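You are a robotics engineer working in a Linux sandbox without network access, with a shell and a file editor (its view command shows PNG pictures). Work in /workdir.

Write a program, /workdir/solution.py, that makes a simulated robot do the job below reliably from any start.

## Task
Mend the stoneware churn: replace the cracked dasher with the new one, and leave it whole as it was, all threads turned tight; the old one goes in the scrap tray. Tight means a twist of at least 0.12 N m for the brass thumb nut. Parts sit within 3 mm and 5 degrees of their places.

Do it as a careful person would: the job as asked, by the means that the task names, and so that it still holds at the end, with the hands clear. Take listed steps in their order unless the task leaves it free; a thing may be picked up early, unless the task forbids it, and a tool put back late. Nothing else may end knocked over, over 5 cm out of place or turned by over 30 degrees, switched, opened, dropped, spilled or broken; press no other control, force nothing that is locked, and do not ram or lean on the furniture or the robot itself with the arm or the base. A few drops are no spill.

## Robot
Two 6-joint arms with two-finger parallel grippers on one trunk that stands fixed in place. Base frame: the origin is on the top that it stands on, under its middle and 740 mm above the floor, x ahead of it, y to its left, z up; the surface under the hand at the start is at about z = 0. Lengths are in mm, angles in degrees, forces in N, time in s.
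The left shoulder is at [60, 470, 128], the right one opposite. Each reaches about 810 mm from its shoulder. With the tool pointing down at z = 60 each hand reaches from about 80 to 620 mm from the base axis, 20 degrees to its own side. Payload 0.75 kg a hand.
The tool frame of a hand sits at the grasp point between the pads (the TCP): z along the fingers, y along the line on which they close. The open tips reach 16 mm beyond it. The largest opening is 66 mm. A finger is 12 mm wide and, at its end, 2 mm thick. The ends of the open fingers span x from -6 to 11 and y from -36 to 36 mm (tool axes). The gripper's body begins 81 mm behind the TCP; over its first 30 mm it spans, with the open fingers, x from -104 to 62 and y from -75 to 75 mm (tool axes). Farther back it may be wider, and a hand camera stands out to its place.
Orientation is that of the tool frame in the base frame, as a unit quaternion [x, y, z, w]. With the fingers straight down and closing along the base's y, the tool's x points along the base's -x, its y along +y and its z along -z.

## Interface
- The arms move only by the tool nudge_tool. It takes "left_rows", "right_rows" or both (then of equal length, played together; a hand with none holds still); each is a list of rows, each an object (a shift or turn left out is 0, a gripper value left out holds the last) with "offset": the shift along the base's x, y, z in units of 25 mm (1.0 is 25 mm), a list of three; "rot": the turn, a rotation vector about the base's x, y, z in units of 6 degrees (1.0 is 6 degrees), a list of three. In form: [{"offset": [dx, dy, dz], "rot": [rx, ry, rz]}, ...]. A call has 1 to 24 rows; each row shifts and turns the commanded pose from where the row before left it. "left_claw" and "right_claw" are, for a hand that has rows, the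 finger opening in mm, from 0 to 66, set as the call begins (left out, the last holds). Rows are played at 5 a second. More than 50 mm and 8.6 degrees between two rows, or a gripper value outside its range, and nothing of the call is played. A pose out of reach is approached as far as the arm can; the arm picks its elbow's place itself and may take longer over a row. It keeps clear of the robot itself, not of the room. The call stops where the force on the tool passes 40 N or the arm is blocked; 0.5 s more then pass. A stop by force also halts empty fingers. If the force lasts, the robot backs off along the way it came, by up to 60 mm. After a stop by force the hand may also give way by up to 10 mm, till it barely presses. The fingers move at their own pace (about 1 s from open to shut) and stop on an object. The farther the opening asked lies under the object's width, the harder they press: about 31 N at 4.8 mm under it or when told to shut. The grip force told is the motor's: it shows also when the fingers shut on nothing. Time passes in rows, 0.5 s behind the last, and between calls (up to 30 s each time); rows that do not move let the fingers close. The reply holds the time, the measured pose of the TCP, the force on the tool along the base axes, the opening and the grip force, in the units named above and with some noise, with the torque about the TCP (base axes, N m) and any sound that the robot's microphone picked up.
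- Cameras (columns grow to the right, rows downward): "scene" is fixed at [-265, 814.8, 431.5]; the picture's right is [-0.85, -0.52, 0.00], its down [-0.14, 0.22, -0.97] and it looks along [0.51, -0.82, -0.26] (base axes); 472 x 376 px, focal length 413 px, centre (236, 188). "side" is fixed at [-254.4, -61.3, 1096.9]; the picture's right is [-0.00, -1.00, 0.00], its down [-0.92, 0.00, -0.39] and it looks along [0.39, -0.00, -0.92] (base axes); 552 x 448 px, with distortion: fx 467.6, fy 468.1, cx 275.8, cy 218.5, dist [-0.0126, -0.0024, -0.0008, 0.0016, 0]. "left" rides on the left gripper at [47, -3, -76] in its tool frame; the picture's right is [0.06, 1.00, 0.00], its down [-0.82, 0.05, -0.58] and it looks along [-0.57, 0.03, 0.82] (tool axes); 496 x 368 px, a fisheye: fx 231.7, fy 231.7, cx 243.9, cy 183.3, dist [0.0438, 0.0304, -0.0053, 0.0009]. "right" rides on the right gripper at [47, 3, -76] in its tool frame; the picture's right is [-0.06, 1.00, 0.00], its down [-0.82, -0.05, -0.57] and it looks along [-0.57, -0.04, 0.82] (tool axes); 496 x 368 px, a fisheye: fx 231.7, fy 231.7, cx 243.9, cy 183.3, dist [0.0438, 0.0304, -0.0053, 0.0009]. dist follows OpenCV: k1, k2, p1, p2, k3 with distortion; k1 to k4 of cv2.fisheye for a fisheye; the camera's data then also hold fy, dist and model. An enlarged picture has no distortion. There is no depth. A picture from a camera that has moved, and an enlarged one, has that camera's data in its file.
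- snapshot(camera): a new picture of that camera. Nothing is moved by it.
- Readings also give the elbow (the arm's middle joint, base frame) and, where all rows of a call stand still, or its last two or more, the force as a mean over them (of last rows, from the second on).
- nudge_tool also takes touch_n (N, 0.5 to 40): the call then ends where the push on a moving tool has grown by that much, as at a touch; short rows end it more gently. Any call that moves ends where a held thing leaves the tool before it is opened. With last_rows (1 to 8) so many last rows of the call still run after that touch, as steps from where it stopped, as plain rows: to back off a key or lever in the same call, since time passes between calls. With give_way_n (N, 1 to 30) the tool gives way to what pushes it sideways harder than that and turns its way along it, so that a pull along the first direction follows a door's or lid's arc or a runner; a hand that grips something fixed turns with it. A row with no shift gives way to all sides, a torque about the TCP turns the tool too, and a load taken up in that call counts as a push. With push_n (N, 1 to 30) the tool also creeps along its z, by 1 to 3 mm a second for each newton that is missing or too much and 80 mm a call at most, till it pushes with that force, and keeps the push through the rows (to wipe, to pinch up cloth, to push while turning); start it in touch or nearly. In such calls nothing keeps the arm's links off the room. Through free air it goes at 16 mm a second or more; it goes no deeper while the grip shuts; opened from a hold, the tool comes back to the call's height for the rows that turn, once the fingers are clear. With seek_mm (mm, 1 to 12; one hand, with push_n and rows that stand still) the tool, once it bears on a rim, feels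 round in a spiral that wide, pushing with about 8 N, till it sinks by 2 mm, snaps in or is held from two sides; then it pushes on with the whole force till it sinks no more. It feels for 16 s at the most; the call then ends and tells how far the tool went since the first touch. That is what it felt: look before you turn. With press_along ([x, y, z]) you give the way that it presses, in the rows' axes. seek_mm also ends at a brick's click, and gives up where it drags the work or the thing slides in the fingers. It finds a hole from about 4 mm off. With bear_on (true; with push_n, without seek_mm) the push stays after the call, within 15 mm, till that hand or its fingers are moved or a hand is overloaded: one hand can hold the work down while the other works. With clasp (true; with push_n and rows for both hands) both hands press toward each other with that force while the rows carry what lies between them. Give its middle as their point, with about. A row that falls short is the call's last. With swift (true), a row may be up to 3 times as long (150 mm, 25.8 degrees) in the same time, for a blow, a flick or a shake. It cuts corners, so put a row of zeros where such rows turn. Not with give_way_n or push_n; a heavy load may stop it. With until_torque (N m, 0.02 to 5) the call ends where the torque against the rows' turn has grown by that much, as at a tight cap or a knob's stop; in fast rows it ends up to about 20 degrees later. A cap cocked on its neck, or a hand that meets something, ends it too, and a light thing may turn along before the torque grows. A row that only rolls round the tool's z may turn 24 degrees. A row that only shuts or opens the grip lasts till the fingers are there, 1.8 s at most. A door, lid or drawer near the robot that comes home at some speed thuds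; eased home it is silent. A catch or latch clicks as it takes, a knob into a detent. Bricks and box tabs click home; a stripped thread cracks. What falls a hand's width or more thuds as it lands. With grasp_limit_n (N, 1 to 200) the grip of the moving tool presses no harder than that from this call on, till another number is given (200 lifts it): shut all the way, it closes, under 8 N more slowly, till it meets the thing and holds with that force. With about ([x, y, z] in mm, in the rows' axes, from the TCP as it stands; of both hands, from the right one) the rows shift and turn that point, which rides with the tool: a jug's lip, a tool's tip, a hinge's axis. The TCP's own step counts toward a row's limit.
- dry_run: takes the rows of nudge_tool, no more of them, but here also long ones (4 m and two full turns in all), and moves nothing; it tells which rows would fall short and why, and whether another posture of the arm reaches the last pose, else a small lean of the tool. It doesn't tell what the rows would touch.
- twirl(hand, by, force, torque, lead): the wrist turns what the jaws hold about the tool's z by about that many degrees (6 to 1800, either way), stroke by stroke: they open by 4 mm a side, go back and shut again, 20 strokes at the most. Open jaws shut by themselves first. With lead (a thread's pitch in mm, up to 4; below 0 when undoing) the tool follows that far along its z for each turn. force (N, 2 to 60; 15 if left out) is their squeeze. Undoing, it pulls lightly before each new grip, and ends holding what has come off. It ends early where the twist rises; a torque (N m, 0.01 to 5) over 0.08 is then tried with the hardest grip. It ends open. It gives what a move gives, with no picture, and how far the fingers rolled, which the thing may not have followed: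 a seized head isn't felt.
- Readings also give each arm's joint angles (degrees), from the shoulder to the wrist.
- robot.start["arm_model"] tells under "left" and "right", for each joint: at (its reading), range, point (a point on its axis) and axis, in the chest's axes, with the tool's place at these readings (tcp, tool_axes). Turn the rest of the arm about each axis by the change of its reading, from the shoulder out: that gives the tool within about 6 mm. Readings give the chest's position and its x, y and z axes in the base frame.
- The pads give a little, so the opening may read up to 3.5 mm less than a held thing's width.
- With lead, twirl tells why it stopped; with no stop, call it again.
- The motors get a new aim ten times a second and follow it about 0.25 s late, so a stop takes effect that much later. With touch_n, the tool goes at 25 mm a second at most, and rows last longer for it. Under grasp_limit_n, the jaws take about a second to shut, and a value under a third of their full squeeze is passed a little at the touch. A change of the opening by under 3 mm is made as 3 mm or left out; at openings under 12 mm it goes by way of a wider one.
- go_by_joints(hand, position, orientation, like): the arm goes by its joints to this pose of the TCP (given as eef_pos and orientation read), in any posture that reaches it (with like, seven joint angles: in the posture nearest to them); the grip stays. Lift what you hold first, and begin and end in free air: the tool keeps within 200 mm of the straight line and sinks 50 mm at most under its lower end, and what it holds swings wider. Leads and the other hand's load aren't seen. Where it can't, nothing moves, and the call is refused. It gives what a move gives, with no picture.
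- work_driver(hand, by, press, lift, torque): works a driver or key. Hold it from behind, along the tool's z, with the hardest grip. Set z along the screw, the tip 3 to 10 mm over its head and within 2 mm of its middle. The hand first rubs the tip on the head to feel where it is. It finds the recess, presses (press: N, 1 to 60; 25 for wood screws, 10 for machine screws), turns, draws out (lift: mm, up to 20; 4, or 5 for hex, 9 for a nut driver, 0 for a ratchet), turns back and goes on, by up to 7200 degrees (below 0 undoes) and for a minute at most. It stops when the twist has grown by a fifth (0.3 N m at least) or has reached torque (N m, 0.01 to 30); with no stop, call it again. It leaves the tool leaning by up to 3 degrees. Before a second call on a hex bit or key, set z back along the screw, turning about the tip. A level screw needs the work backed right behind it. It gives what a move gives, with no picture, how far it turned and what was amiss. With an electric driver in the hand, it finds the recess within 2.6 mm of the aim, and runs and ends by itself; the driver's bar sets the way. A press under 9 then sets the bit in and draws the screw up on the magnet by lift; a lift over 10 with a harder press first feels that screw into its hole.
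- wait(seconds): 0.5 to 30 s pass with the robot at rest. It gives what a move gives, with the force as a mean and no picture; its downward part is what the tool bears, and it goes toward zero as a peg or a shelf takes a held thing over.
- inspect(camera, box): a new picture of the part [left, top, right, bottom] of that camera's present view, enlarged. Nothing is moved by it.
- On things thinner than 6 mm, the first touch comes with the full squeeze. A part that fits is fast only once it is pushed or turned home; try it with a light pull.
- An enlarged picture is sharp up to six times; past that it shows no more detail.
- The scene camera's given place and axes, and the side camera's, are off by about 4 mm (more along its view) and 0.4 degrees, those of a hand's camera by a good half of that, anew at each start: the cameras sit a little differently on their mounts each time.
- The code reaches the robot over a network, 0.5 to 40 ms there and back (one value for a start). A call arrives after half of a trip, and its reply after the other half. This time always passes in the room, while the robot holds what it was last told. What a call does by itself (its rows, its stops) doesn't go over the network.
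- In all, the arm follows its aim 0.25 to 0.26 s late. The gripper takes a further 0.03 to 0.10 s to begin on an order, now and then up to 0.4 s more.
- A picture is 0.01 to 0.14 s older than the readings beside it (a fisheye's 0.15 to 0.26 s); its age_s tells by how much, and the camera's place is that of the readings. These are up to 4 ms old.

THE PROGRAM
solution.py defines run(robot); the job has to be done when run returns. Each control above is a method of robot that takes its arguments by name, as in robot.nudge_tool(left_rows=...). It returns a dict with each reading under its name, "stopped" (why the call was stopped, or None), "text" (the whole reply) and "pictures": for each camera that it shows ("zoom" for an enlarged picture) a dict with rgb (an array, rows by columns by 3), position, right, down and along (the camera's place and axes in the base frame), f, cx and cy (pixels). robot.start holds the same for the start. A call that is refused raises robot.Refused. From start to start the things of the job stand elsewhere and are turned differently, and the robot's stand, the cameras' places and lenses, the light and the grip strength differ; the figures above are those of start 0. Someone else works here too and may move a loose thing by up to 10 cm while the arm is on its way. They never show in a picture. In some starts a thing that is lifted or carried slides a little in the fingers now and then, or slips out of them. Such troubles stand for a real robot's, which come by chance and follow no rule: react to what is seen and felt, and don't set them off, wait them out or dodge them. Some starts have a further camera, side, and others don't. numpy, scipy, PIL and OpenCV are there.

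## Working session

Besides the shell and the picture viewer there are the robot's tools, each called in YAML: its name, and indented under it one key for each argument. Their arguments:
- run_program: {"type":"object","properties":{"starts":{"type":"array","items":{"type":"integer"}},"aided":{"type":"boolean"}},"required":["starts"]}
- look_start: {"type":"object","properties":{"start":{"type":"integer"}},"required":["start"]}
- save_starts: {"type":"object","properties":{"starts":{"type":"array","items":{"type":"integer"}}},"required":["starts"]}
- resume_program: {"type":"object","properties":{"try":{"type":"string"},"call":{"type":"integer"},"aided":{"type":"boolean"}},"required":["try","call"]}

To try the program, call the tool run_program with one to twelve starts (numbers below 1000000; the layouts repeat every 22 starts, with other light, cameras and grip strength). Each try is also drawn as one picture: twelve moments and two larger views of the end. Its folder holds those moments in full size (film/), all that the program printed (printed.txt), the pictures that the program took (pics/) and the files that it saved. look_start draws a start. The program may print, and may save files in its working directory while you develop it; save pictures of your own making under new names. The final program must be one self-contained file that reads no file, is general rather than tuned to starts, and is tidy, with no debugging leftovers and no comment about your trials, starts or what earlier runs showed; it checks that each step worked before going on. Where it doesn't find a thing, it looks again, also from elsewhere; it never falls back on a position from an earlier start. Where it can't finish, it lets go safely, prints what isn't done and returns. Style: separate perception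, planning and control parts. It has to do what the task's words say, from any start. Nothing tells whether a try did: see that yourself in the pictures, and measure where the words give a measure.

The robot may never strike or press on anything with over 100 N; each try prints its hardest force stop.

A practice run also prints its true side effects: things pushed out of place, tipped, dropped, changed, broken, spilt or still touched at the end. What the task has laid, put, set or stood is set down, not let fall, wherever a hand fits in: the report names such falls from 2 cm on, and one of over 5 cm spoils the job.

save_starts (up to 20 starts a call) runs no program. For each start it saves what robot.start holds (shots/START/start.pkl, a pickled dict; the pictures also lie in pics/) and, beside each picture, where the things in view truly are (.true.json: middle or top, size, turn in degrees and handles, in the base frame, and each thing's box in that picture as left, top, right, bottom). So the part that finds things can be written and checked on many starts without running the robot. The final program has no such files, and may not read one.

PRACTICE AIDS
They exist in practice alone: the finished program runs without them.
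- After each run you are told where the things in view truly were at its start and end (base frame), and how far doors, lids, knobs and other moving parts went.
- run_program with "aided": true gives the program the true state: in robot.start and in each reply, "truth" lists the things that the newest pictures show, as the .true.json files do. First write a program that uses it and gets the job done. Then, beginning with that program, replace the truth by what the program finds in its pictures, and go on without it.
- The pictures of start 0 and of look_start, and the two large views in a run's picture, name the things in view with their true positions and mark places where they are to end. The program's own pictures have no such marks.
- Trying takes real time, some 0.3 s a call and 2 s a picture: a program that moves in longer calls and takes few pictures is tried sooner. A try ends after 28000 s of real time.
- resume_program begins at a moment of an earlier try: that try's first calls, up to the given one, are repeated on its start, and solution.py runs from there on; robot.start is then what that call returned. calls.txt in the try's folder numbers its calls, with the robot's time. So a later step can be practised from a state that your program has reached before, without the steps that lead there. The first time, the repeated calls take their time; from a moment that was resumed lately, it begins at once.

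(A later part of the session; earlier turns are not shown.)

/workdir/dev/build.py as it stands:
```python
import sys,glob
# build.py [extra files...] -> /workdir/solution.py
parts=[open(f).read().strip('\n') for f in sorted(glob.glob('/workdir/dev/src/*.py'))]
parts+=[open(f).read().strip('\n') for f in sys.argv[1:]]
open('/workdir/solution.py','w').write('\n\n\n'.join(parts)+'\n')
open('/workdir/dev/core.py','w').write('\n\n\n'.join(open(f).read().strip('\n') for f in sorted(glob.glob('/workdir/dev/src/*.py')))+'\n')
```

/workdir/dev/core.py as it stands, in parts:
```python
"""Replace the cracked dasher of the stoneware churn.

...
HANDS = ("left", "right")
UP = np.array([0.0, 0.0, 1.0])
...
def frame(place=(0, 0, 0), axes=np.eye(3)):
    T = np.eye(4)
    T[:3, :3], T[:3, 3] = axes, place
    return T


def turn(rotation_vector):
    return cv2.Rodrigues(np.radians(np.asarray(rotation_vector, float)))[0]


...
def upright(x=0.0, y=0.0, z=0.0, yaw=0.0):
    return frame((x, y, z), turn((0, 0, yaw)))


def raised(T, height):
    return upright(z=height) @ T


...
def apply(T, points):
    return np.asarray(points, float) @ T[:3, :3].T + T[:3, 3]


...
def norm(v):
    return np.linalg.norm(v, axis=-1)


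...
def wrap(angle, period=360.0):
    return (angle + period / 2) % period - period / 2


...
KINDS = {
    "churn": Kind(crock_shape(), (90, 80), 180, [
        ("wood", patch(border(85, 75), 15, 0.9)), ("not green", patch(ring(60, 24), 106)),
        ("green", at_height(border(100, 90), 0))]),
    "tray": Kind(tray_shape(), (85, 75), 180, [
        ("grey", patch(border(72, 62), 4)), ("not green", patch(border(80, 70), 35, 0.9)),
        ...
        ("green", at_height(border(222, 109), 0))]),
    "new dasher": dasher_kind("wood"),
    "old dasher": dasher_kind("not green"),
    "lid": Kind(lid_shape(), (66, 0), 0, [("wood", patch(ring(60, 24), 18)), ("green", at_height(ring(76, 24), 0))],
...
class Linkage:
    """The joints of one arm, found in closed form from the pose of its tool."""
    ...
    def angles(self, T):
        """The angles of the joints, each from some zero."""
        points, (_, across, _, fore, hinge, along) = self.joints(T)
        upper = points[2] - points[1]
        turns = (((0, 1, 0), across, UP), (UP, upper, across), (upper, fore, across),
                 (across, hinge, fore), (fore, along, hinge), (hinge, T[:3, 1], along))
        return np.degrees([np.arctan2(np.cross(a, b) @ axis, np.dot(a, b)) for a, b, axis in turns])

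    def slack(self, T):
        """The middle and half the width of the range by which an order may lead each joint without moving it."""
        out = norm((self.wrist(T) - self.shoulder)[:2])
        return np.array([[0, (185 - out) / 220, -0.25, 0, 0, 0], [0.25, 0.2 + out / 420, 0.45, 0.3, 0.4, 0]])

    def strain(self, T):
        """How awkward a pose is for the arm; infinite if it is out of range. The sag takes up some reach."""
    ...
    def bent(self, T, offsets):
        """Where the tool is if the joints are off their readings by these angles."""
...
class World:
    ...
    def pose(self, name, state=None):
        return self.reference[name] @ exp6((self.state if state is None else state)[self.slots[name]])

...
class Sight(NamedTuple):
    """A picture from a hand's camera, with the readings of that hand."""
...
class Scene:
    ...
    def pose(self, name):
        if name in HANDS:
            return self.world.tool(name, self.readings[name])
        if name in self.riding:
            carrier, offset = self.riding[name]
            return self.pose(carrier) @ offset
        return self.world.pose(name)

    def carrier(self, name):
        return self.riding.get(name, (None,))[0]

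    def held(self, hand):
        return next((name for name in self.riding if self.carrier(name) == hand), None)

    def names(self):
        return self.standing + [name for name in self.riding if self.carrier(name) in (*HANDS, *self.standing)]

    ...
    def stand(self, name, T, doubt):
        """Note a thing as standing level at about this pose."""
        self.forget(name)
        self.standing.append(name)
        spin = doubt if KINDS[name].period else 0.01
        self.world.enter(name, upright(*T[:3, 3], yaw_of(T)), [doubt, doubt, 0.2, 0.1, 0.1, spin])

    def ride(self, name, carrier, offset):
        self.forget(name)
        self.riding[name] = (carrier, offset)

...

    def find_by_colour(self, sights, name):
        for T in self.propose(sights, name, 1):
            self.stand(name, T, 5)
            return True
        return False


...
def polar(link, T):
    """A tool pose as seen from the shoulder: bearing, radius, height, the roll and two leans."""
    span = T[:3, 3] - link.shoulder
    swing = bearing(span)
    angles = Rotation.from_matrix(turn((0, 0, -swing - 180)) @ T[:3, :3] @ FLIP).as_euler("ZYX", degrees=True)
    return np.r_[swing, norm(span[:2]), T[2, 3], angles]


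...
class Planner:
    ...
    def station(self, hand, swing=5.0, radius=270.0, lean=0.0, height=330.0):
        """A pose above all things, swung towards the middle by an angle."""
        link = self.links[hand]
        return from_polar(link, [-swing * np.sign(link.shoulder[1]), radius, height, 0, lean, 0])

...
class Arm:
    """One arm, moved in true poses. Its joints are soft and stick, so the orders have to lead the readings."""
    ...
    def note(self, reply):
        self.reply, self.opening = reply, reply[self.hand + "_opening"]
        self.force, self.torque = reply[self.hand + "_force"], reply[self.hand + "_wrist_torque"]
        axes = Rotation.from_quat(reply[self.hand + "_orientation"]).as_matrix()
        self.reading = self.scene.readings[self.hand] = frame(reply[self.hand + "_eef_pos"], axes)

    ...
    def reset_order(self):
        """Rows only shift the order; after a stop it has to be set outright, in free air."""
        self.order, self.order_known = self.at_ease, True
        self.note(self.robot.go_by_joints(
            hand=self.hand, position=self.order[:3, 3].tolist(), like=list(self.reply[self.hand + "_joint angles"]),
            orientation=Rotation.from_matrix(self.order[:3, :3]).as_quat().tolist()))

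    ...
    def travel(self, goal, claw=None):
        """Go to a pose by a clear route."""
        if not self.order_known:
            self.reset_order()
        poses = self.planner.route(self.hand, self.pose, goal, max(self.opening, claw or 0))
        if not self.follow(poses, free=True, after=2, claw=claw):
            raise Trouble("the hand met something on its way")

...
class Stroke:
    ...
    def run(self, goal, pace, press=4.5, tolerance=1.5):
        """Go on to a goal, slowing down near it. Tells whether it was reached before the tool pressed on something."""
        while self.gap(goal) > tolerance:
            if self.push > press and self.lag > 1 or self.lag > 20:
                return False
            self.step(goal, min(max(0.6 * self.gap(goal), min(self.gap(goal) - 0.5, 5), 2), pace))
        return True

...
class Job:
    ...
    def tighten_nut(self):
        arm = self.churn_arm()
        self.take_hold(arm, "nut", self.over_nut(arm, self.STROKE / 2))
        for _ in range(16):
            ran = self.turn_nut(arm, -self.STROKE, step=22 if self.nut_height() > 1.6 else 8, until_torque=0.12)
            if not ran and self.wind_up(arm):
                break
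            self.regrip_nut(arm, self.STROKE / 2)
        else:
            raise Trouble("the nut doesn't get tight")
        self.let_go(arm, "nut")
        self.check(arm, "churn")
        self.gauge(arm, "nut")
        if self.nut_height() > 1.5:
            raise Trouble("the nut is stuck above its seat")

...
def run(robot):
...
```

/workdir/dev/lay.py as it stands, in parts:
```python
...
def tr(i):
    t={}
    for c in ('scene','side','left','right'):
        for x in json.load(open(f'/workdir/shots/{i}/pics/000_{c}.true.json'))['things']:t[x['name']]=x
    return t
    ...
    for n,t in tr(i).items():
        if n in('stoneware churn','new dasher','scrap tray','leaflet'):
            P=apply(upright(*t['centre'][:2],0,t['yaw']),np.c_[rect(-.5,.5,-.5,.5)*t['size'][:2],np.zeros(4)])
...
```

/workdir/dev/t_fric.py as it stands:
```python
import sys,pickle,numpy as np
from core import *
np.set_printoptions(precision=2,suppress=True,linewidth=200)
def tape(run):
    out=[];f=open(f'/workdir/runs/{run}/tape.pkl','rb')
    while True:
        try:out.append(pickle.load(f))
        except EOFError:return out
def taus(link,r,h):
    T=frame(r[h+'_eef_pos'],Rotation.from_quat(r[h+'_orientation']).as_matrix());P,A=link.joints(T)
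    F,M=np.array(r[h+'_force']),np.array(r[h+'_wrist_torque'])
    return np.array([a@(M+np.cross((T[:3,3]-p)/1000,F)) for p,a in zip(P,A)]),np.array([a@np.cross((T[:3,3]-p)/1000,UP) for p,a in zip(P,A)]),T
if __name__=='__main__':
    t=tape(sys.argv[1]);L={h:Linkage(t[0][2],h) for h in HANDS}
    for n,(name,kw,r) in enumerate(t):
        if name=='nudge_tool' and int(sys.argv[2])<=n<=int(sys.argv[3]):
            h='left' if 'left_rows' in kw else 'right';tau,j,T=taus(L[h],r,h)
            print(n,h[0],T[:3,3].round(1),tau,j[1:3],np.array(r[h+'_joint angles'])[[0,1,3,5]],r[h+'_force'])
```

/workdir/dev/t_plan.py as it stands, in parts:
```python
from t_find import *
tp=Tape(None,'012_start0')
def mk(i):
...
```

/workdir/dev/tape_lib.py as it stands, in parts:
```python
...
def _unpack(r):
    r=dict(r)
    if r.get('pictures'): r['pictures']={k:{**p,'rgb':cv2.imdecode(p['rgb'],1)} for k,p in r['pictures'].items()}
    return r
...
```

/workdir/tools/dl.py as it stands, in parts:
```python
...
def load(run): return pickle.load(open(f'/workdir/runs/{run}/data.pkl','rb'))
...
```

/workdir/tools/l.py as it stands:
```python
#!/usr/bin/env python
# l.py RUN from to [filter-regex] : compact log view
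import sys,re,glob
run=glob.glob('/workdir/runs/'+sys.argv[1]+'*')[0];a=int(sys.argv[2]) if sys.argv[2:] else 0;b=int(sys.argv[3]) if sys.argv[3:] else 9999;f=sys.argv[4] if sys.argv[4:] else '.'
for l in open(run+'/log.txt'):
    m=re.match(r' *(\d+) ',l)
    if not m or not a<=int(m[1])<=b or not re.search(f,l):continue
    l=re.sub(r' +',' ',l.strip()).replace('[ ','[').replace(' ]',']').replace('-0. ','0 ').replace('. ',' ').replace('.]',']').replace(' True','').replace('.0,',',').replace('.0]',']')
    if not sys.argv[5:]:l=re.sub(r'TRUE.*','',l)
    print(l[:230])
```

```bash
cd /workdir/dev; cat > mock.py <<'EOF'
# mock.py layouts... : runs the job's logic on a crude arm with blind (always right) vision
import sys,pickle,time,traceback
import core
from core import *
from lay import tr
from t_fric import tape
from tape_lib import _unpack
np.set_printoptions(precision=1,suppress=True,linewidth=200)
START=_unpack(tape('012_start0')[0][2])
TN={'churn':'stoneware churn','tray':'scrap tray','new dasher':'new dasher','leaflet':'leaflet'}
class Mock:
    class Refused(Exception):pass
    def __init__(s):
        s.start=START;s.L={h:Linkage(START,h) for h in HANDS};s.t=0;s.n=0;s.pics=0
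        s.q={h:frame(START[h+'_eef_pos'],Rotation.from_quat(START[h+'_orientation']).as_matrix()) for h in HANDS};s.C=dict(s.q);s.op={h:66. for h in HANDS};s.nut=0.;s.tz=0;s.fz=0
    def reply(s,stopped=None):
        s.n+=1;r={'stopped':stopped,'t':s.t}
        for h in HANDS:r.update({h+'_eef_pos':s.q[h][:3,3].tolist(),h+'_orientation':Rotation.from_matrix(s.q[h][:3,:3]).as_quat().tolist(),h+'_opening':s.op[h],h+'_force':[0,0,s.fz],h+'_wrist_torque':[0,0,s.tz],h+'_joint angles':[0]*7})
        return r
    def settle(s,h):
        L=s.L[h];m,w=L.slack(s.C[h]);e=wrap(L.angles(s.C[h])-L.angles(s.q[h]));s.q[h]=L.bent(s.C[h],-np.clip(e,m-w,m+w))
    def go_by_joints(s,hand,position,orientation,like):
        s.C[hand]=frame(position,Rotation.from_quat(orientation).as_matrix());s.settle(hand);s.t+=1;return s.reply()
    def nudge_tool(s,**k):
        h='left' if 'left_rows' in k else 'right';rows=k[h+'_rows'];assert 1<=len(rows)<=24;sc=JOB.scene;s.t+=.5;stopped=None;s.fz=0
        if h+'_claw' in k:
            c=k[h+'_claw'];s.op[h]=c;s.tz=0
            if c<1:
                for n in sc.names():
                    if KINDS[n].width and norm(apply(sc.pose(n),KINDS[n].grip*UP)-s.q[h][:3,3])<5:s.op[h]=KINDS[n].width-.7
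        for r in rows:
            o,w=25*np.array(r['offset']),6*np.array(r['rot']);assert norm(o)<=50 and (norm(w)<=8.6 or norm(w)<=24 and norm(np.cross(w,s.C[h][:3,2]))<.1),(o,w)
            a=polar(s.L[h],s.q[h])[3];s.C[h]=frame(s.C[h][:3,3]+o,turn(w)@s.C[h][:3,:3]);s.settle(h);s.t+=.2
            assert s.L[h].strain(s.q[h])<np.inf or abs(polar(s.L[h],s.q[h])[3])>150 or print('  strain',polar(s.L[h],s.q[h])) is None
            if abs(s.op[h]-25.3)<.1 and sc.carrier('nut')=='churn':
                s.nut=min(s.nut+(polar(s.L[h],s.q[h])[3]-a)/360,6);s.tz=max(0,-s.nut*360*.02)
                if s.tz>k.get('until_torque',9):stopped='torque';s.C[h]=s.q[h];break
        n=sc.held(h)
        if n:
            P=s.q[h]@sc.riding[n][1];near=norm((P-sc.pose('churn'))[:2,3])<20
            floor=KINDS[n].seat+6*(n=='nut') if near else 4*(norm((P-sc.pose('tray'))[:2,3])<50)
            if P[2,3]<floor:s.q[h]=raised(s.q[h],floor-P[2,3]);s.fz=5+3*(floor-P[2,3])
        return s.reply(stopped)
def sight(s,name=None):
    s.robot.pics+=1;return Sight(s.hand,s.reading,s.opening,s.lens)
Arm.sight=sight
for n in('observe','measure','find','find_by_colour'):setattr(Scene,n,lambda *a,**k:True)
def survey(job):
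    global JOB;JOB=job;sc=job.scene;t=tr(I);old=pickle.load(open(f'scenes/{I}.pkl','rb'))[0];sc.room,sc.table=old.room,old.table
    for n,k in TN.items():sc.stand(n,upright(*t[k]['centre'][:2],0,t[k]['yaw']) if k in t else old.pose(n),1)
    for n in('stud','old dasher','lid','crank','nut'):sc.ride(n,'churn',upright(z=KINDS[n].seat))
    for h,a in job.arms.items():a.travel(job.planner.station(h),claw=66)
Job.survey=survey
_th=Job.take_hold
def th(s,arm,name,g):
    p=polar(arm.link,g);OUT.append('%s:%s r%d/%d/%d'%(name.replace(' dasher',''),arm.hand[0],p[1],p[3],round(p[4])));return _th(s,arm,name,g)
Job.take_hold=th
if __name__=='__main__':
  for I in map(int,sys.argv[1:]):
    m=Mock();t0=time.time();OUT=[]
    try:run(m)
    except Exception:print(traceback.format_exc()[-700:])
    print(I,'sim %.0fs calls %d pics %d cpu %.0fs'%(m.t,m.n,m.pics,time.time()-t0),*OUT,flush=True)
EOF
export OMP_NUM_THREADS=1 OPENBLAS_NUM_THREADS=1; python mock.py 0 4
```

```text
0 sim 432s calls 318 pics 83 cpu 10s nut:l r243/-149/0 crank:l r246/-22/0 lid:l r246/0/0 old:l r246/0/0 old:r r542/-19/0 new:l r492/0/0 lid:l r308/0/0 crank:l r315/0/0 crank:l r246/6/0 nut:l r312/-39/0 nut:l r243/149/0
4 sim 424s calls 299 pics 78 cpu 6s nut:r r476/-149/0 crank:r r478/-13/0 lid:r r478/0/0 old:r r478/0/0 new:r r222/0/0 lid:r r324/0/0 crank:r r289/-134/0 crank:r r475/-118/0 nut:r r449/-39/0 nut:r r476/149/0
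```

```bash
cd /workdir/dev; export OMP_NUM_THREADS=1 OPENBLAS_NUM_THREADS=1; (python mock.py 1 2 3 5 6 7 8 9 10 > /tmp/m1 2>&1 &  python mock.py 11 12 15 16 17 18 19 20 21 > /tmp/m2 2>&1; wait); cat /tmp/m1 /tmp/m2 | cut -c1-330
```

```text
1 sim 404s calls 287 pics 74 cpu 10s nut:l r401/-149/0 crank:l r403/-28/0 lid:l r403/0/0 old:r r591/0/30 new:l r607/-19/20 lid:l r307/0/0 crank:l r304/0/0 nut:l r233/59/0 nut:l r401/149/0
  strain [ 85.2 191.2 153.3  -0.1  20.2   0.1]
  strain [ 91.6 186.3 153.3  -0.   20.2   0.1]
  strain [ 98.1 181.5 153.3   0.1  20.1   0.1]
  strain [ 98.1 181.5 153.3   0.1  20.1   0.1]
  strain [ 98.1 181.5 153.3   0.1  20.1   0.1]
  strain [ 98.1 185.  141.8   0.1  20.    0. ]
  strain [ 98.2 188.9 129.9  -0.   19.9  -0. ]
2 sim 430s calls 320 pics 78 cpu 10s nut:l r423/-149/0 crank:l r424/53/0 lid:l r425/0/0 old:r r551/0/20 new:r r204/0/20 lid:l r258/0/0 crank:l r302/14/0 crank:l r423/83/0 nut:l r301/0/0 nut:l r423/149/0
  strain [ 84.3 189.5 153.3  -0.1  20.1  -0.1]
  strain [ 84.3 189.5 153.3  -0.1  20.1  -0.1]
  strain [ 84.3 189.5 153.3  -0.1  20.1  -0.1]
  strain [ 84.3 193.  141.8  -0.1  20.1  -0.1]
3 sim 404s calls 294 pics 74 cpu 9s nut:l r448/-149/0 crank:l r450/-60/0 lid:l r451/0/0 old:r r543/0/20 new:r r212/0/20 lid:l r286/19/0 crank:l r262/-44/0 nut:l r283/59/0 nut:l r448/149/0
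5 sim 407s calls 293 pics 78 cpu 7s nut:l r503/-149/0 crank:l r505/-45/0 lid:l r505/0/10 old:r r518/0/10 new:r r298/0/10 lid:l r299/0/10 crank:l r302/-29/0 crank:l r505/-15/0 nut:l r291/0/10 nut:l r503/149/0
6 sim 464s calls 336 pics 84 cpu 10s nut:l r294/-149/0 crank:l r296/-62/0 lid:l r297/0/0 old:l r297/0/0 old:r r472/19/0 new:r r247/0/0 new:l r491/0/0 lid:l r304/-19/0 crank:l r299/0/0 nut:l r255/-39/0 nut:l r294/149/0
7 sim 461s calls 344 pics 88 cpu 9s nut:l r385/-149/0 crank:l r387/5/0 lid:l r387/0/0 old:l r387/0/0 old:r r445/-19/0 new:r r280/0/0 new:l r505/-19/0 lid:l r304/0/0 crank:l r246/-14/0 crank:l r387/-9/0 nut:l r224/-39/0 nut:l r385/149/0
8 sim 422s calls 309 pics 78 cpu 9s nut:l r426/-149/0 crank:l r428/7/0 lid:l r428/0/0 old:r r561/0/20 new:r r225/0/20 lid:l r307/0/0 crank:l r304/0/0 crank:l r428/-22/0 nut:l r253/-59/0 nut:l r426/149/0
9 sim 410s calls 294 pics 78 cpu 10s nut:l r486/-149/0 crank:l r489/-29/0 lid:l r489/0/0 old:r r504/0/10 new:r r331/0/20 lid:l r302/0/0 crank:l r312/0/0 crank:l r488/-44/0 nut:l r302/-59/0 nut:l r486/149/0
10 sim 418s calls 300 pics 78 cpu 14s nut:l r413/-149/0 crank:l r414/-80/0 lid:l r415/0/0 old:r r577/0/30 new:r r288/0/30 lid:l r280/0/0 crank:l r308/0/0 crank:l r415/24/0 nut:l r253/-79/0 nut:l r413/149/0
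11 sim 466s calls 345 pics 88 cpu 14s nut:l r319/-149/0 crank:l r320/-74/0 lid:l r321/0/0 old:l r321/0/0 old:r r468/0/0 new:r r266/0/0 new:l r488/-19/0 lid:l r342/0/0 crank:l r274/0/0 crank:l r320/60/0 nut:l r251/-39/0 nut:l r319/149/0
  strain [-76.8 523.7 258.2   0.   10.2   0.2]
  strain [-76.8 523.7 258.2   0.   10.2   0.2]
12 sim 412s calls 299 pics 78 cpu 7s nut:r r447/-149/0 crank:r r448/67/0 lid:r r450/0/0 old:l r523/0/10 new:l r311/0/10 lid:r r299/-19/0 crank:r r241/59/0 crank:r r449/-37/0 nut:r r286/0/0 nut:r r447/149/0
15 sim 434s calls 322 pics 83 cpu 8s nut:r r383/-149/0 crank:r r385/33/0 lid:r r386/0/0 old:r r386/0/10 old:l r440/-19/0 new:r r554/0/10 lid:r r246/-19/0 crank:r r268/14/0 crank:r r386/3/0 nut:r r240/0/0 nut:r r383/149/0
16 sim 461s calls 329 pics 83 cpu 11s nut:l r258/-149/0 crank:l r261/13/0 lid:l r261/0/0 old:l r261/0/0 old:r r522/19/0 new:l r526/0/0 lid:l r324/0/0 crank:l r271/0/0 crank:l r259/-75/0 nut:l r333/-19/0 nut:l r258/149/0
17 sim 433s calls 319 pics 83 cpu 8s nut:r r307/-149/0 crank:r r309/15/0 lid:r r309/0/0 old:r r309/0/0 old:l r522/19/0 new:r r497/0/0 lid:r r299/0/0 crank:r r203/14/0 crank:r r308/60/0 nut:r r405/0/0 nut:r r307/149/0
18 sim 440s calls 321 pics 78 cpu 9s nut:r r429/-149/0 crank:r r430/45/0 lid:r r431/0/0 old:l r541/0/20 new:l r244/0/20 lid:r r265/0/0 crank:r r230/-14/0 crank:r r430/60/0 nut:r r372/-99/0 nut:r r429/149/0
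19 sim 456s calls 344 pics 88 cpu 13s nut:r r325/-149/0 crank:r r327/-10/0 lid:r r327/0/0 old:r r327/0/0 old:l r449/0/0 new:l r427/0/0 new:r r507/0/0 lid:r r262/0/0 crank:r r262/0/0 crank:r r325/-85/0 nut:r r356/19/0 nut:r r325/149/0
  strain [ 53.1 221.6 125.    6.1  30.   -0. ]
  strain [ 52.8 211.7 142.5   6.4  30.1  -0. ]
  strain [ 52.8 211.7 142.5   6.4  30.1  -0. ]
  strain [ 52.8 211.7 142.5   6.4  30.1  -0. ]
  strain [ 49.2 216.1 157.5   5.9  27.9   0. ]
20 sim 420s calls 299 pics 78 cpu 9s nut:l r399/-149/0 crank:l r401/-32/0 lid:l r401/0/0 old:r r571/0/30 new:l r574/0/10 lid:l r306/0/0 crank:l r312/0/0 crank:l r400/71/0 nut:l r300/19/0 nut:l r399/149/0
21 sim 412s calls 300 pics 78 cpu 9s nut:l r415/-149/0 crank:l r417/1/0 lid:l r417/0/0 old:r r567/0/30 new:r r289/0/30 lid:l r302/0/0 crank:l r271/-14/0 crank:l r417/-13/0 nut:l r247/-59/0 nut:l r415/149/0
```

```bash
cd /workdir/dev; rm -f resume.txt; python build.py dbg.py tape.py
```

```text
(no output)
```

run_program:
  starts: [4,2]
  aided: true

```text
start 4: the program ran to its end; ended at 253 s after 189 calls; force stops 0; side effects: none; picture: runs/019_start4/film.png
truly, at the start (base frame, mm): stoneware churn middle [189.0, -11.0, 77.0], turned -119.0 degrees; new dasher middle [13.0, -255.0, 56.0], turned -14.0 degrees; wooden churn lid middle [189.0, -11.0, 114.0], turned -119.0 degrees; red churn crank middle [176.0, -34.0, 149.0], turned -119.0 degrees; brass thumb nut middle [189.0, -11.0, 148.0], turned -119.0 degrees; crock scrap top [295.0, -293.0, 4.0], turned -59.0 degrees; scrap tray middle [295.0, -293.0, 18.0], turned -59.0 degrees
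truly, at the end (base frame, mm): stoneware churn middle [180.0, -15.0, 77.0], turned -113.0 degrees; new dasher middle [-8.0, -206.0, 56.0], turned -11.0 degrees; wooden churn lid middle [426.0, -466.0, 14.0], turned -179.0 degrees; red churn crank middle [119.0, -197.0, 21.0], turned -166.0 degrees; brass thumb nut middle [264.0, -150.0, 6.0], turned -81.0 degrees; cracked dasher middle [295.0, -299.0, 60.0], turned -152.0 degrees; crock scrap top [295.0, -292.0, 4.0], turned -59.0 degrees; scrap tray middle [295.0, -292.0, 18.0], turned -59.0 degrees
<run_path>.Trouble: the new dasher was moved

start 2: the program ran to its end; ended at 233 s after 151 calls; force stops 0; side effects: none; picture: runs/019_start2/film.png
truly, at the start (base frame, mm): stoneware churn middle [184.0, 65.0, 77.0], turned -19.0 degrees; new dasher middle [31.0, -269.0, 56.0], turned -153.0 degrees; wooden churn lid middle [184.0, 65.0, 114.0], turned -19.0 degrees; red churn crank middle [209.0, 56.0, 149.0], turned -19.0 degrees; brass thumb nut middle [184.0, 65.0, 148.0], turned -19.0 degrees; crock scrap top [246.0, -313.0, 4.0], turned -87.0 degrees; leaflet middle [489.0, 125.0, 133.0], turned -78.0 degrees; scrap tray middle [246.0, -313.0, 18.0], turned -87.0 degrees
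truly, at the end (base frame, mm): stoneware churn middle [189.0, 73.0, 77.0], turned -13.0 degrees; new dasher middle [31.0, -269.0, 56.0], turned -153.0 degrees; wooden churn lid middle [225.0, 280.0, 14.0], turned 12.0 degrees; red churn crank middle [387.0, 456.0, 21.0], turned -2.0 degrees; brass thumb nut middle [53.0, 216.0, 6.0], turned 0.0 degrees; cracked dasher middle [189.0, 74.0, 86.0], turned -11.0 degrees; crock scrap top [246.0, -313.0, 4.0], turned -87.0 degrees; leaflet middle [489.0, 125.0, 133.0], turned -78.0 degrees; scrap tray middle [246.0, -313.0, 18.0], turned -87.0 degrees
<run_path>.Trouble: no hand can bring the old dasher to its place
```

```bash
cd /workdir; python tools/l.py 019_start4 38 135 | cut -c1-150
```

```text
38 # measure nut m 0.70 s 1.00 <[184.1 -12.5 142.5]|-119 t1.2> d [-0.2 0 -0.5 0.3 -1.1 -0] off <[-0.2 0 142.5]|-0 t1.2> 
39  r s25.0 <[185.6 -11.2 187.4]|105 t0.7> [4 15 4] gap 25.9 [-1.4 -1.4] lag 0.0 push -2
40  r s15.6 <[184.5 -11.3 173.1]|105 t0.9> [4 14 3] gap 11.6 [-0.3 -1.3] lag 0.0 push -2
41  r s6.9 <[184.8 -13.2 164.3]|105 t0.8> [3 16 2] gap 2.8 [-0.6 0.6] lag 0.0 push -3
42  r s2.3 <[184 -12.7 162.4]|105 t0.5> [4 15 3] gap 0.9 [0.2 0.1] lag 0.4 push -3
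43  r relax <[184.2 -12.7 162.4]|105 t0.5> F [0 -4 0] Tz 0.07 op 25.2
44  r roll <[183.5 -12.4 163.2]|44 t0.5> F [-1 -5 1] Tz -0.02 op 25.2
44 > regrip_nut right -150.00
45  r roll <[184.2 -12.2 164.1]|105 t0.3> F [0 -3 -2] Tz 0.03 op 40.2
46 # observe churn m 0.85 s 0.73 <[184.1 -12.5 -0]|-119 t0.1> d [-0.1 -0.1 0 0 0 -0.5] 
46 # measure nut m 0.89 s 1.00 <[184 -12.5 142.9]|-119 t0.1> d [0 0 -0.4 -0.1 -0.2 -0] off <[0 0 142.9]|0 t0.2> 
47  r s2.3 <[184.6 -11.8 164.2]|105 t0.3> [3 4 3] gap 2.3 [-0.5 -1.2] lag 2.3 push -3
48  r s2.3 <[184.2 -12.7 160.3]|105 t0.5> [2 6 4] gap -1.6 [-0.1 -0.3] lag 0.0 push -1
49  r s-1.6 <[184.1 -12.8 164.2]|105 t0.6> [-2 -9 -5] gap 2.2 [0 -0.2] lag 2.2 push -11
50  r s2.2 <[184.2 -12.3 163.8]|105 t0.4> [2 6 4] gap 1.9 [-0.1 -0.7] lag 4.1 push -1
51  r s1.9 <[184.2 -12.6 161.9]|105 t0.5> [1 6 2] gap 0.0 [-0.1 -0.4] lag 4.2 push -3
52  r relax <[183.9 -12.5 161.8]|105 t0.5> F [-4 -14 -6] Tz -0.03 op 25.2
53  r roll <[183 -12.3 162.7]|44 t0.7> F [-1 0 1] Tz -0.02 op 25.2
53 > regrip_nut right -150.00
54  r roll <[184.3 -11.5 164.3]|104 t0.4> F [-1 -6 -3] Tz 0.03 op 40.2
55 # observe churn m 0.86 s 0.72 <[183.7 -12.4 -0]|-119 t0.1> d [0.1 -0.4 0 0 0 -0.1] 
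55 # measure nut m 0.91 s 1.00 <[183.6 -12.5 143.5]|-119 t0.0> d [0 0 -0.2 -0.1 -0.1 -0] off <[0 0 143.6]|0 t0.1> 
56  r s1.7 <[184.8 -11.6 164.2]|105 t0.4> [1 4 2] gap 1.7 [-1 -1.4] lag 1.7 push -3
57  r s1.7 <[184.3 -12.2 163.5]|105 t0.5> [1 6 2] gap 0.9 [-0.5 -0.8] lag 2.6 push -4
58  r relax <[183.6 -12.3 163.2]|105 t0.6> F [-3 -7 -3] Tz -0.03 op 25.2
59  r roll <[183.7 -12.2 164.1]|45 t0.7> F [-5 -14 -11] Tz 0.00 op 25.2
59 > regrip_nut right -150.00
60  r roll <[184.6 -11.7 166]|104 t0.4> F [-2 -9 -5] Tz 0.00 op 40.2
61 # observe churn m 0.84 s 0.72 <[183.5 -12.7 -0]|-119 t0.1> d [0.3 -0.1 0 0 0 0.1] 
61 # measure nut m 0.87 s 1.00 <[183.3 -12.7 144.4]|-119 t0.1> d [0 0 0.1 0 -0.2 0] off <[0 0 144.4]|0 t0.2> 
62  r s2.4 <[184.3 -11.5 164.3]|105 t0.5> [2 8 4] gap 0.9 [-0.9 -1.6] lag 0.9 push -1
63  r s0.0 <[182.9 -12.9 161.2]|105 t1.0> [2 8 1] gap -2.3 [0.6 -0.2] lag 0.0 push -4
64  r s-2.3 <[183.8 -13.1 162.2]|105 t0.9> [0 -3 -4] gap -1.3 [-0.3 0] lag 0.0 push -10
65  r relax <[183.7 -13.6 162.9]|105 t0.9> F [-4 -13 -4] Tz -0.04 op 25.5
66  r roll <[180.5 -13.2 163.8]|45 t1.2> F [-4 -3 0] Tz -0.05 op 25.5
66 > regrip_nut right -150.00
67  r roll <[184.5 -13 166.8]|104 t1.0> F [-2 -10 -5] Tz 0.02 op 40.5
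68 # observe churn m 0.82 s 0.70 <[181.7 -12.3 -0]|-118 t0.1> d [0.5 -1.7 0 0 0 0.9] 
68 # measure nut m 0.76 s 1.00 <[181.6 -12.3 145.2]|-118 t0.2> d [-0.1 0 -0.1 -0.2 -0.2 -0] off <[-0.1 0 145.2]|0 t0.3> 
69  r s2.4 <[181.9 -11.7 161.6]|105 t0.9> [5 15 2] gap -2.5 [0 -1.1] lag 0.0 push -3
70  r s-2.5 <[180.9 -15 162.3]|105 t1.2> [4 14 0] gap -1.8 [0.9 2.2] lag 0.0 push -5
71  r s-1.8 <[182.3 -11.3 169.6]|105 t0.1> [1 3 -4] gap 5.5 [-0.5 -1.5] lag 5.5 push -9
72  r s5.5 <[182.5 -10.7 169.6]|105 t0.2> [2 11 2] gap 5.4 [-0.7 -2.1] lag 10.9 push -3
73  r s5.4 <[182 -12.9 162.6]|105 t0.4> [4 12 3] gap -1.6 [-0.2 0.1] lag 0.0 push -3
74  r relax <[181.5 -12.9 162.6]|105 t0.3> F [-3 -9 -2] Tz -0.05 op 25.2
75  r roll <[180 -13.4 163.4]|44 t0.7> F [-3 -6 0] Tz 0.00 op 25.2
75 > regrip_nut right -150.00
76  r roll <[182.5 -11.8 166.2]|104 t0.3> F [2 4 2] Tz 0.00 op 40.2
77 # observe churn m 0.83 s 0.73 <[181 -12.9 -0]|-118 t0.1> d [0.9 -0.3 0 0 0 0.5] 
77 # measure nut m 0.87 s 1.00 <[180.9 -12.9 146]|-118 t0.1> d [0 0 0 0 -0.1 -0] off <[0 0 146]|-0 t0.1> 
78  r s0.0 <[180.2 -15.4 166.6]|105 t1.4> [-2 -5 -4] gap 1.7 [0.8 2.1] lag 0.3 push -10
79  r s1.7 <[181.1 -14.2 166.5]|106 t1.0> [1 1 1] gap 1.5 [-0.1 0.9] lag 1.8 push -4
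80  r relax <[181 -14.1 166.5]|106 t1.4> F [-4 -13 -7] Tz -0.08 op 25.5
81  r roll <[177.6 -14.5 167.8]|45 t1.9> F [-4 -13 -2] Tz -0.02 op 25.5
81 > regrip_nut right -150.00
82  r roll <[181.6 -12.9 169.2]|105 t1.1> F [-1 -4 -3] Tz 0.02 op 40.5
83 # observe churn m 0.83 s 0.73 <[178.6 -14.3 -0]|-116 t0.1> d [2.3 -1.5 0 0 0 1.5] 
83 # measure nut m 0.75 s 1.00 <[178.5 -14.3 146.8]|-116 t0.1> d [0 0 0 -0.1 -0.2 0] off <[0 0 146.8]|0 t0.2> 
84  r s3.2 <[179.1 -13.8 163.1]|105 t1.5> [5 16 3] gap -2.7 [-0.5 -1] lag 0.0 push -2
85  r s-2.7 <[178 -14.7 164.3]|106 t0.6> [4 15 3] gap -1.6 [0.6 -0.1] lag 0.0 push -3
86  r s-1.6 <[178.8 -15.8 170.5]|106 t0.2> [1 4 -2] gap 4.7 [-0.2 1] lag 4.7 push -8
87  r s4.7 <[178.6 -14.2 171.4]|106 t0.4> [3 7 1] gap 5.6 [0 -0.5] lag 10.3 push -4
88  r s5.6 <[178.4 -14 168.1]|105 t0.4> [4 12 3] gap 2.3 [0.2 -0.7] lag 12.6 push -2
89  r relax <[178.3 -14.1 168.1]|105 t0.1> F [-3 -14 -7] Tz -0.03 op 25.2
90  r roll <[178.3 -14.3 168.4]|45 t0.2> F [-5 -14 -14] Tz -0.01 op 25.2
90 > regrip_nut right -150.00
91  r roll <[179.6 -13.7 169.6]|105 t0.1> F [0 -6 -5] Tz 0.01 op 40.2
92 # observe churn m 0.84 s 0.75 <[178.6 -14.2 -0]|-116 t0.1> d [0 0 0 0 0 -0.1] 
92 # measure nut m 0.89 s 1.00 <[178.5 -14.3 147.4]|-116 t0.1> d [0 0 -0.2 -0.1 -0.2 0] off <[0 0 147.4]|0 t0.2> 
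93  r s3.4 <[179.4 -13.8 169.3]|105 t0.1> [3 8 4] gap 2.9 [-0.7 -1] lag 2.9 push -1
94  r s2.9 <[177.9 -14.9 166.3]|106 t0.4> [1 1 -1] gap -0.1 [0.7 0.2] lag 0.0 push -6
95  r relax <[178.3 -15.6 166.3]|106 t0.7> F [-3 -12 -8] Tz -0.02 op 25.5
96  r roll <[175.1 -14.9 170.2]|45 t0.9> F [-2 -2 2] Tz 0.01 op 25.5
96 > lift right nut
97  r s4.0 <[176.6 -15.2 177.4]|46 t1.0> [-2 -7 -5] gap 11.8 [-1.6 0.3] lag 0.0 push -4
98  r s19.1 <[175.1 -15 202.1]|45 t1.1> [-2 -8 -7] gap 7.1 [0 0.1] lag 0.0 push -2
99  r pause <[175.2 -15.2 202.5]|45 t1.0> F [-3 -8 -6] Tz -0.01 op 25.5
100 # measure nut m 0.92 s 0.69 <[175.7 -14.6 183.7]|-116 t1.6> d [1.3 -2.4 3.3 -0.3 -1.7 -0] off <[1.1 0.2 18.8]|162 t0.8> 
100 > bring nut table
100 > set_down right nut <[260 -150 0]|58 t0.0> None
102  r travel <[261.7 -150.8 71.3]|-155 t0.5> F [0 1 2] Tz 0.00 op 25.5
103 # measure nut m 0.89 s 0.72 <[260.3 -151.2 52.9]|43 t0.6> d [-0.1 0.2 0.4 0.3 0 -0] off <[1.3 0.3 18.4]|162 t0.9> 
104  r s25.0 <[259.7 -149.4 46.9]|-156 t0.8> [0 1 4] gap 28.6 [1.6 -0] lag 0.0 push -2
105  r s17.1 <[262.2 -149 30.4]|-155 t0.6> [1 1 4] gap 12.0 [-0.8 -0.4] lag 0.0 push -1
106  r s7.2 <[260.4 -149.8 22.6]|-156 t0.9> [1 1 4] gap 4.2 [1 0.4] lag 0.0 push -2
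107  r s3.0 <[261 -149.1 20.5]|-156 t0.8> [0 1 4] gap 7.1 [0.4 -0.3] lag 0.9 push -1
108  r s3.0 <[261.7 -149 18.8]|-155 t0.6> [-1 1 11] gap 5.4 [-0.3 -0.4] lag 2.1 push 6
108 > let_go right nut
109  r relax <[260.7 -150.7 19]|-155 t1.1> F [-2 -3 -4] Tz -0.01 op 25.5
110  r let_go <[261.2 -150.7 78.7]|-155 t1.7> F [1 0 -7] Tz 0.02 op 40.5
111 # observe nut m 0.81 s 1.00 <[260.1 -150 -0]|43 t0.0> d [-0.5 -0.2 0 0 0 0] 
111 > bring crank table
111 > take_hold right crank <[179.2 -12 149]|-116 t0.0>
111 > regard right churn <[179.2 -12 204]|-116 t0.0> 50
112  r travel <[178 -10.6 206.9]|-116 t0.4> F [-3 -15 -6] Tz 0.00 op 50.5
113 # observe churn m 0.82 s 0.87 <[177 -14.3 -0]|-115 t0.1> d [1.8 -1 0 0 0 1.3] 
113 < regard sight
114 # measure crank m 0.90 s 0.91 <[176.6 -14.2 130.2]|-112 t6.0> d [0.1 -0.3 1.2 0.7 3.1 2.8] off <[-0.1 -0.2 130.2]|3 t5.9> 
115  r s25.0 <[176.4 -12.7 179.5]|-113 t1.1> [3 15 3] gap 29.4 [-0.3 -1.4] lag 0.0 push -2
116  r s17.7 <[176.4 -15.2 161.5]|-112 t1.1> [4 16 2] gap 11.4 [-0.2 1.2] lag 0.0 push -4
117  r s6.9 <[175.8 -14 156.7]|-112 t0.3> [4 14 2] gap 6.6 [0.4 -0] lag 2.0 push -4
118  r s5.0 <[177.2 -13.8 150.9]|-112 t0.3> [4 13 2] gap 0.8 [-1 -0.3] lag 0.0 push -3
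119  r relax <[177.3 -13.1 156.4]|-112 t0.3> F [-4 -10 -6] Tz 0.00 op 33.5
119 > lift right crank
120  r s4.0 <[177.5 -12.5 166.8]|-112 t0.3> [-2 -8 -4] gap 14.4 [-0.2 -0.5] lag 0.0 push -5
121  r s20.6 <[178.5 -13 190.6]|-112 t0.4> [-3 -7 -6] gap 10.6 [-1.2 -0] lag 0.0 push -3
122  r pause <[178.4 -13.3 191.4]|-112 t0.4> F [-2 -9 -6] Tz -0.02 op 33.5
123 # measure crank m 0.85 s 0.73 <[178.4 -14.3 170.8]|-112 t5.5> d [-1 0.6 5.5 -0.9 -0.2 -0.1] off <[0.9 -0.2 20.6]|0 t5.5> 
123 > set_down right crank <[140 -190 0]|74 t0.0> None
124  r travel <[143.8 -190.4 74.1]|-166 t5.6> F [0 -1 5] Tz 0.06 op 33.5
125 # measure crank m 0.88 s 0.73 <[141 -191.3 53.7]|-166 t0.2> d [0.1 0 0 -0.1 0.1 -0] off <[1 -0.2 20.6]|0 t5.5> 
126  r s25.0 <[143.3 -187.9 50.1]|-166 t5.7> [1 0 5] gap 29.7 [-0.4 -1.2] lag 0.0 push -0
127  r s17.8 <[142.9 -189.3 32.3]|-166 t5.7> [2 0 5] gap 11.9 [-0.1 0.2] lag 0.0 push -1
128  r s7.2 <[142.7 -189.4 25]|-166 t5.7> [1 1 5] gap 4.6 [0.1 0.3] lag 0.0 push -0
129  r s3.0 <[142.4 -188.6 21]|-166 t5.9> [2 1 4] gap 5.6 [0.4 -0.5] lag 0.0 push -1
130  r s3.0 <[142.4 -188.6 20.5]|-166 t5.7> [0 -1 19] gap 5.1 [0.4 -0.5] lag 2.5 push 13
130 > let_go right crank
131  r relax <[142 -190.6 21.1]|-165 t6.2> F [-2 -3 -4] Tz 0.01 op 33.5
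132  r let_go <[148.3 -188.3 80.8]|-165 t6.3> F [0 2 -8] Tz -0.03 op 49.5
133 # observe crank m 0.93 s 0.94 <[139.5 -190.8 0]|-166 t0.0> d [0.3 1.3 0 0 0 0.2] 
133 > bring lid table
133 > take_hold right lid <[177.2 -11.5 136.5]|-104 t0.0>
133 > regard right churn <[177.2 -11.5 191.5]|-104 t0.0> 64
134  r travel <[178.1 -12.6 191.9]|-105 t0.5> F [-3 -14 -5] Tz 0.00 op 63.5
135 # observe churn m 0.90 s 0.87 <[176.7 -13.6 -0]|-115 t0.1> d [0.1 -0.2 0 0 0 0.1] 
135 < regard sight
```

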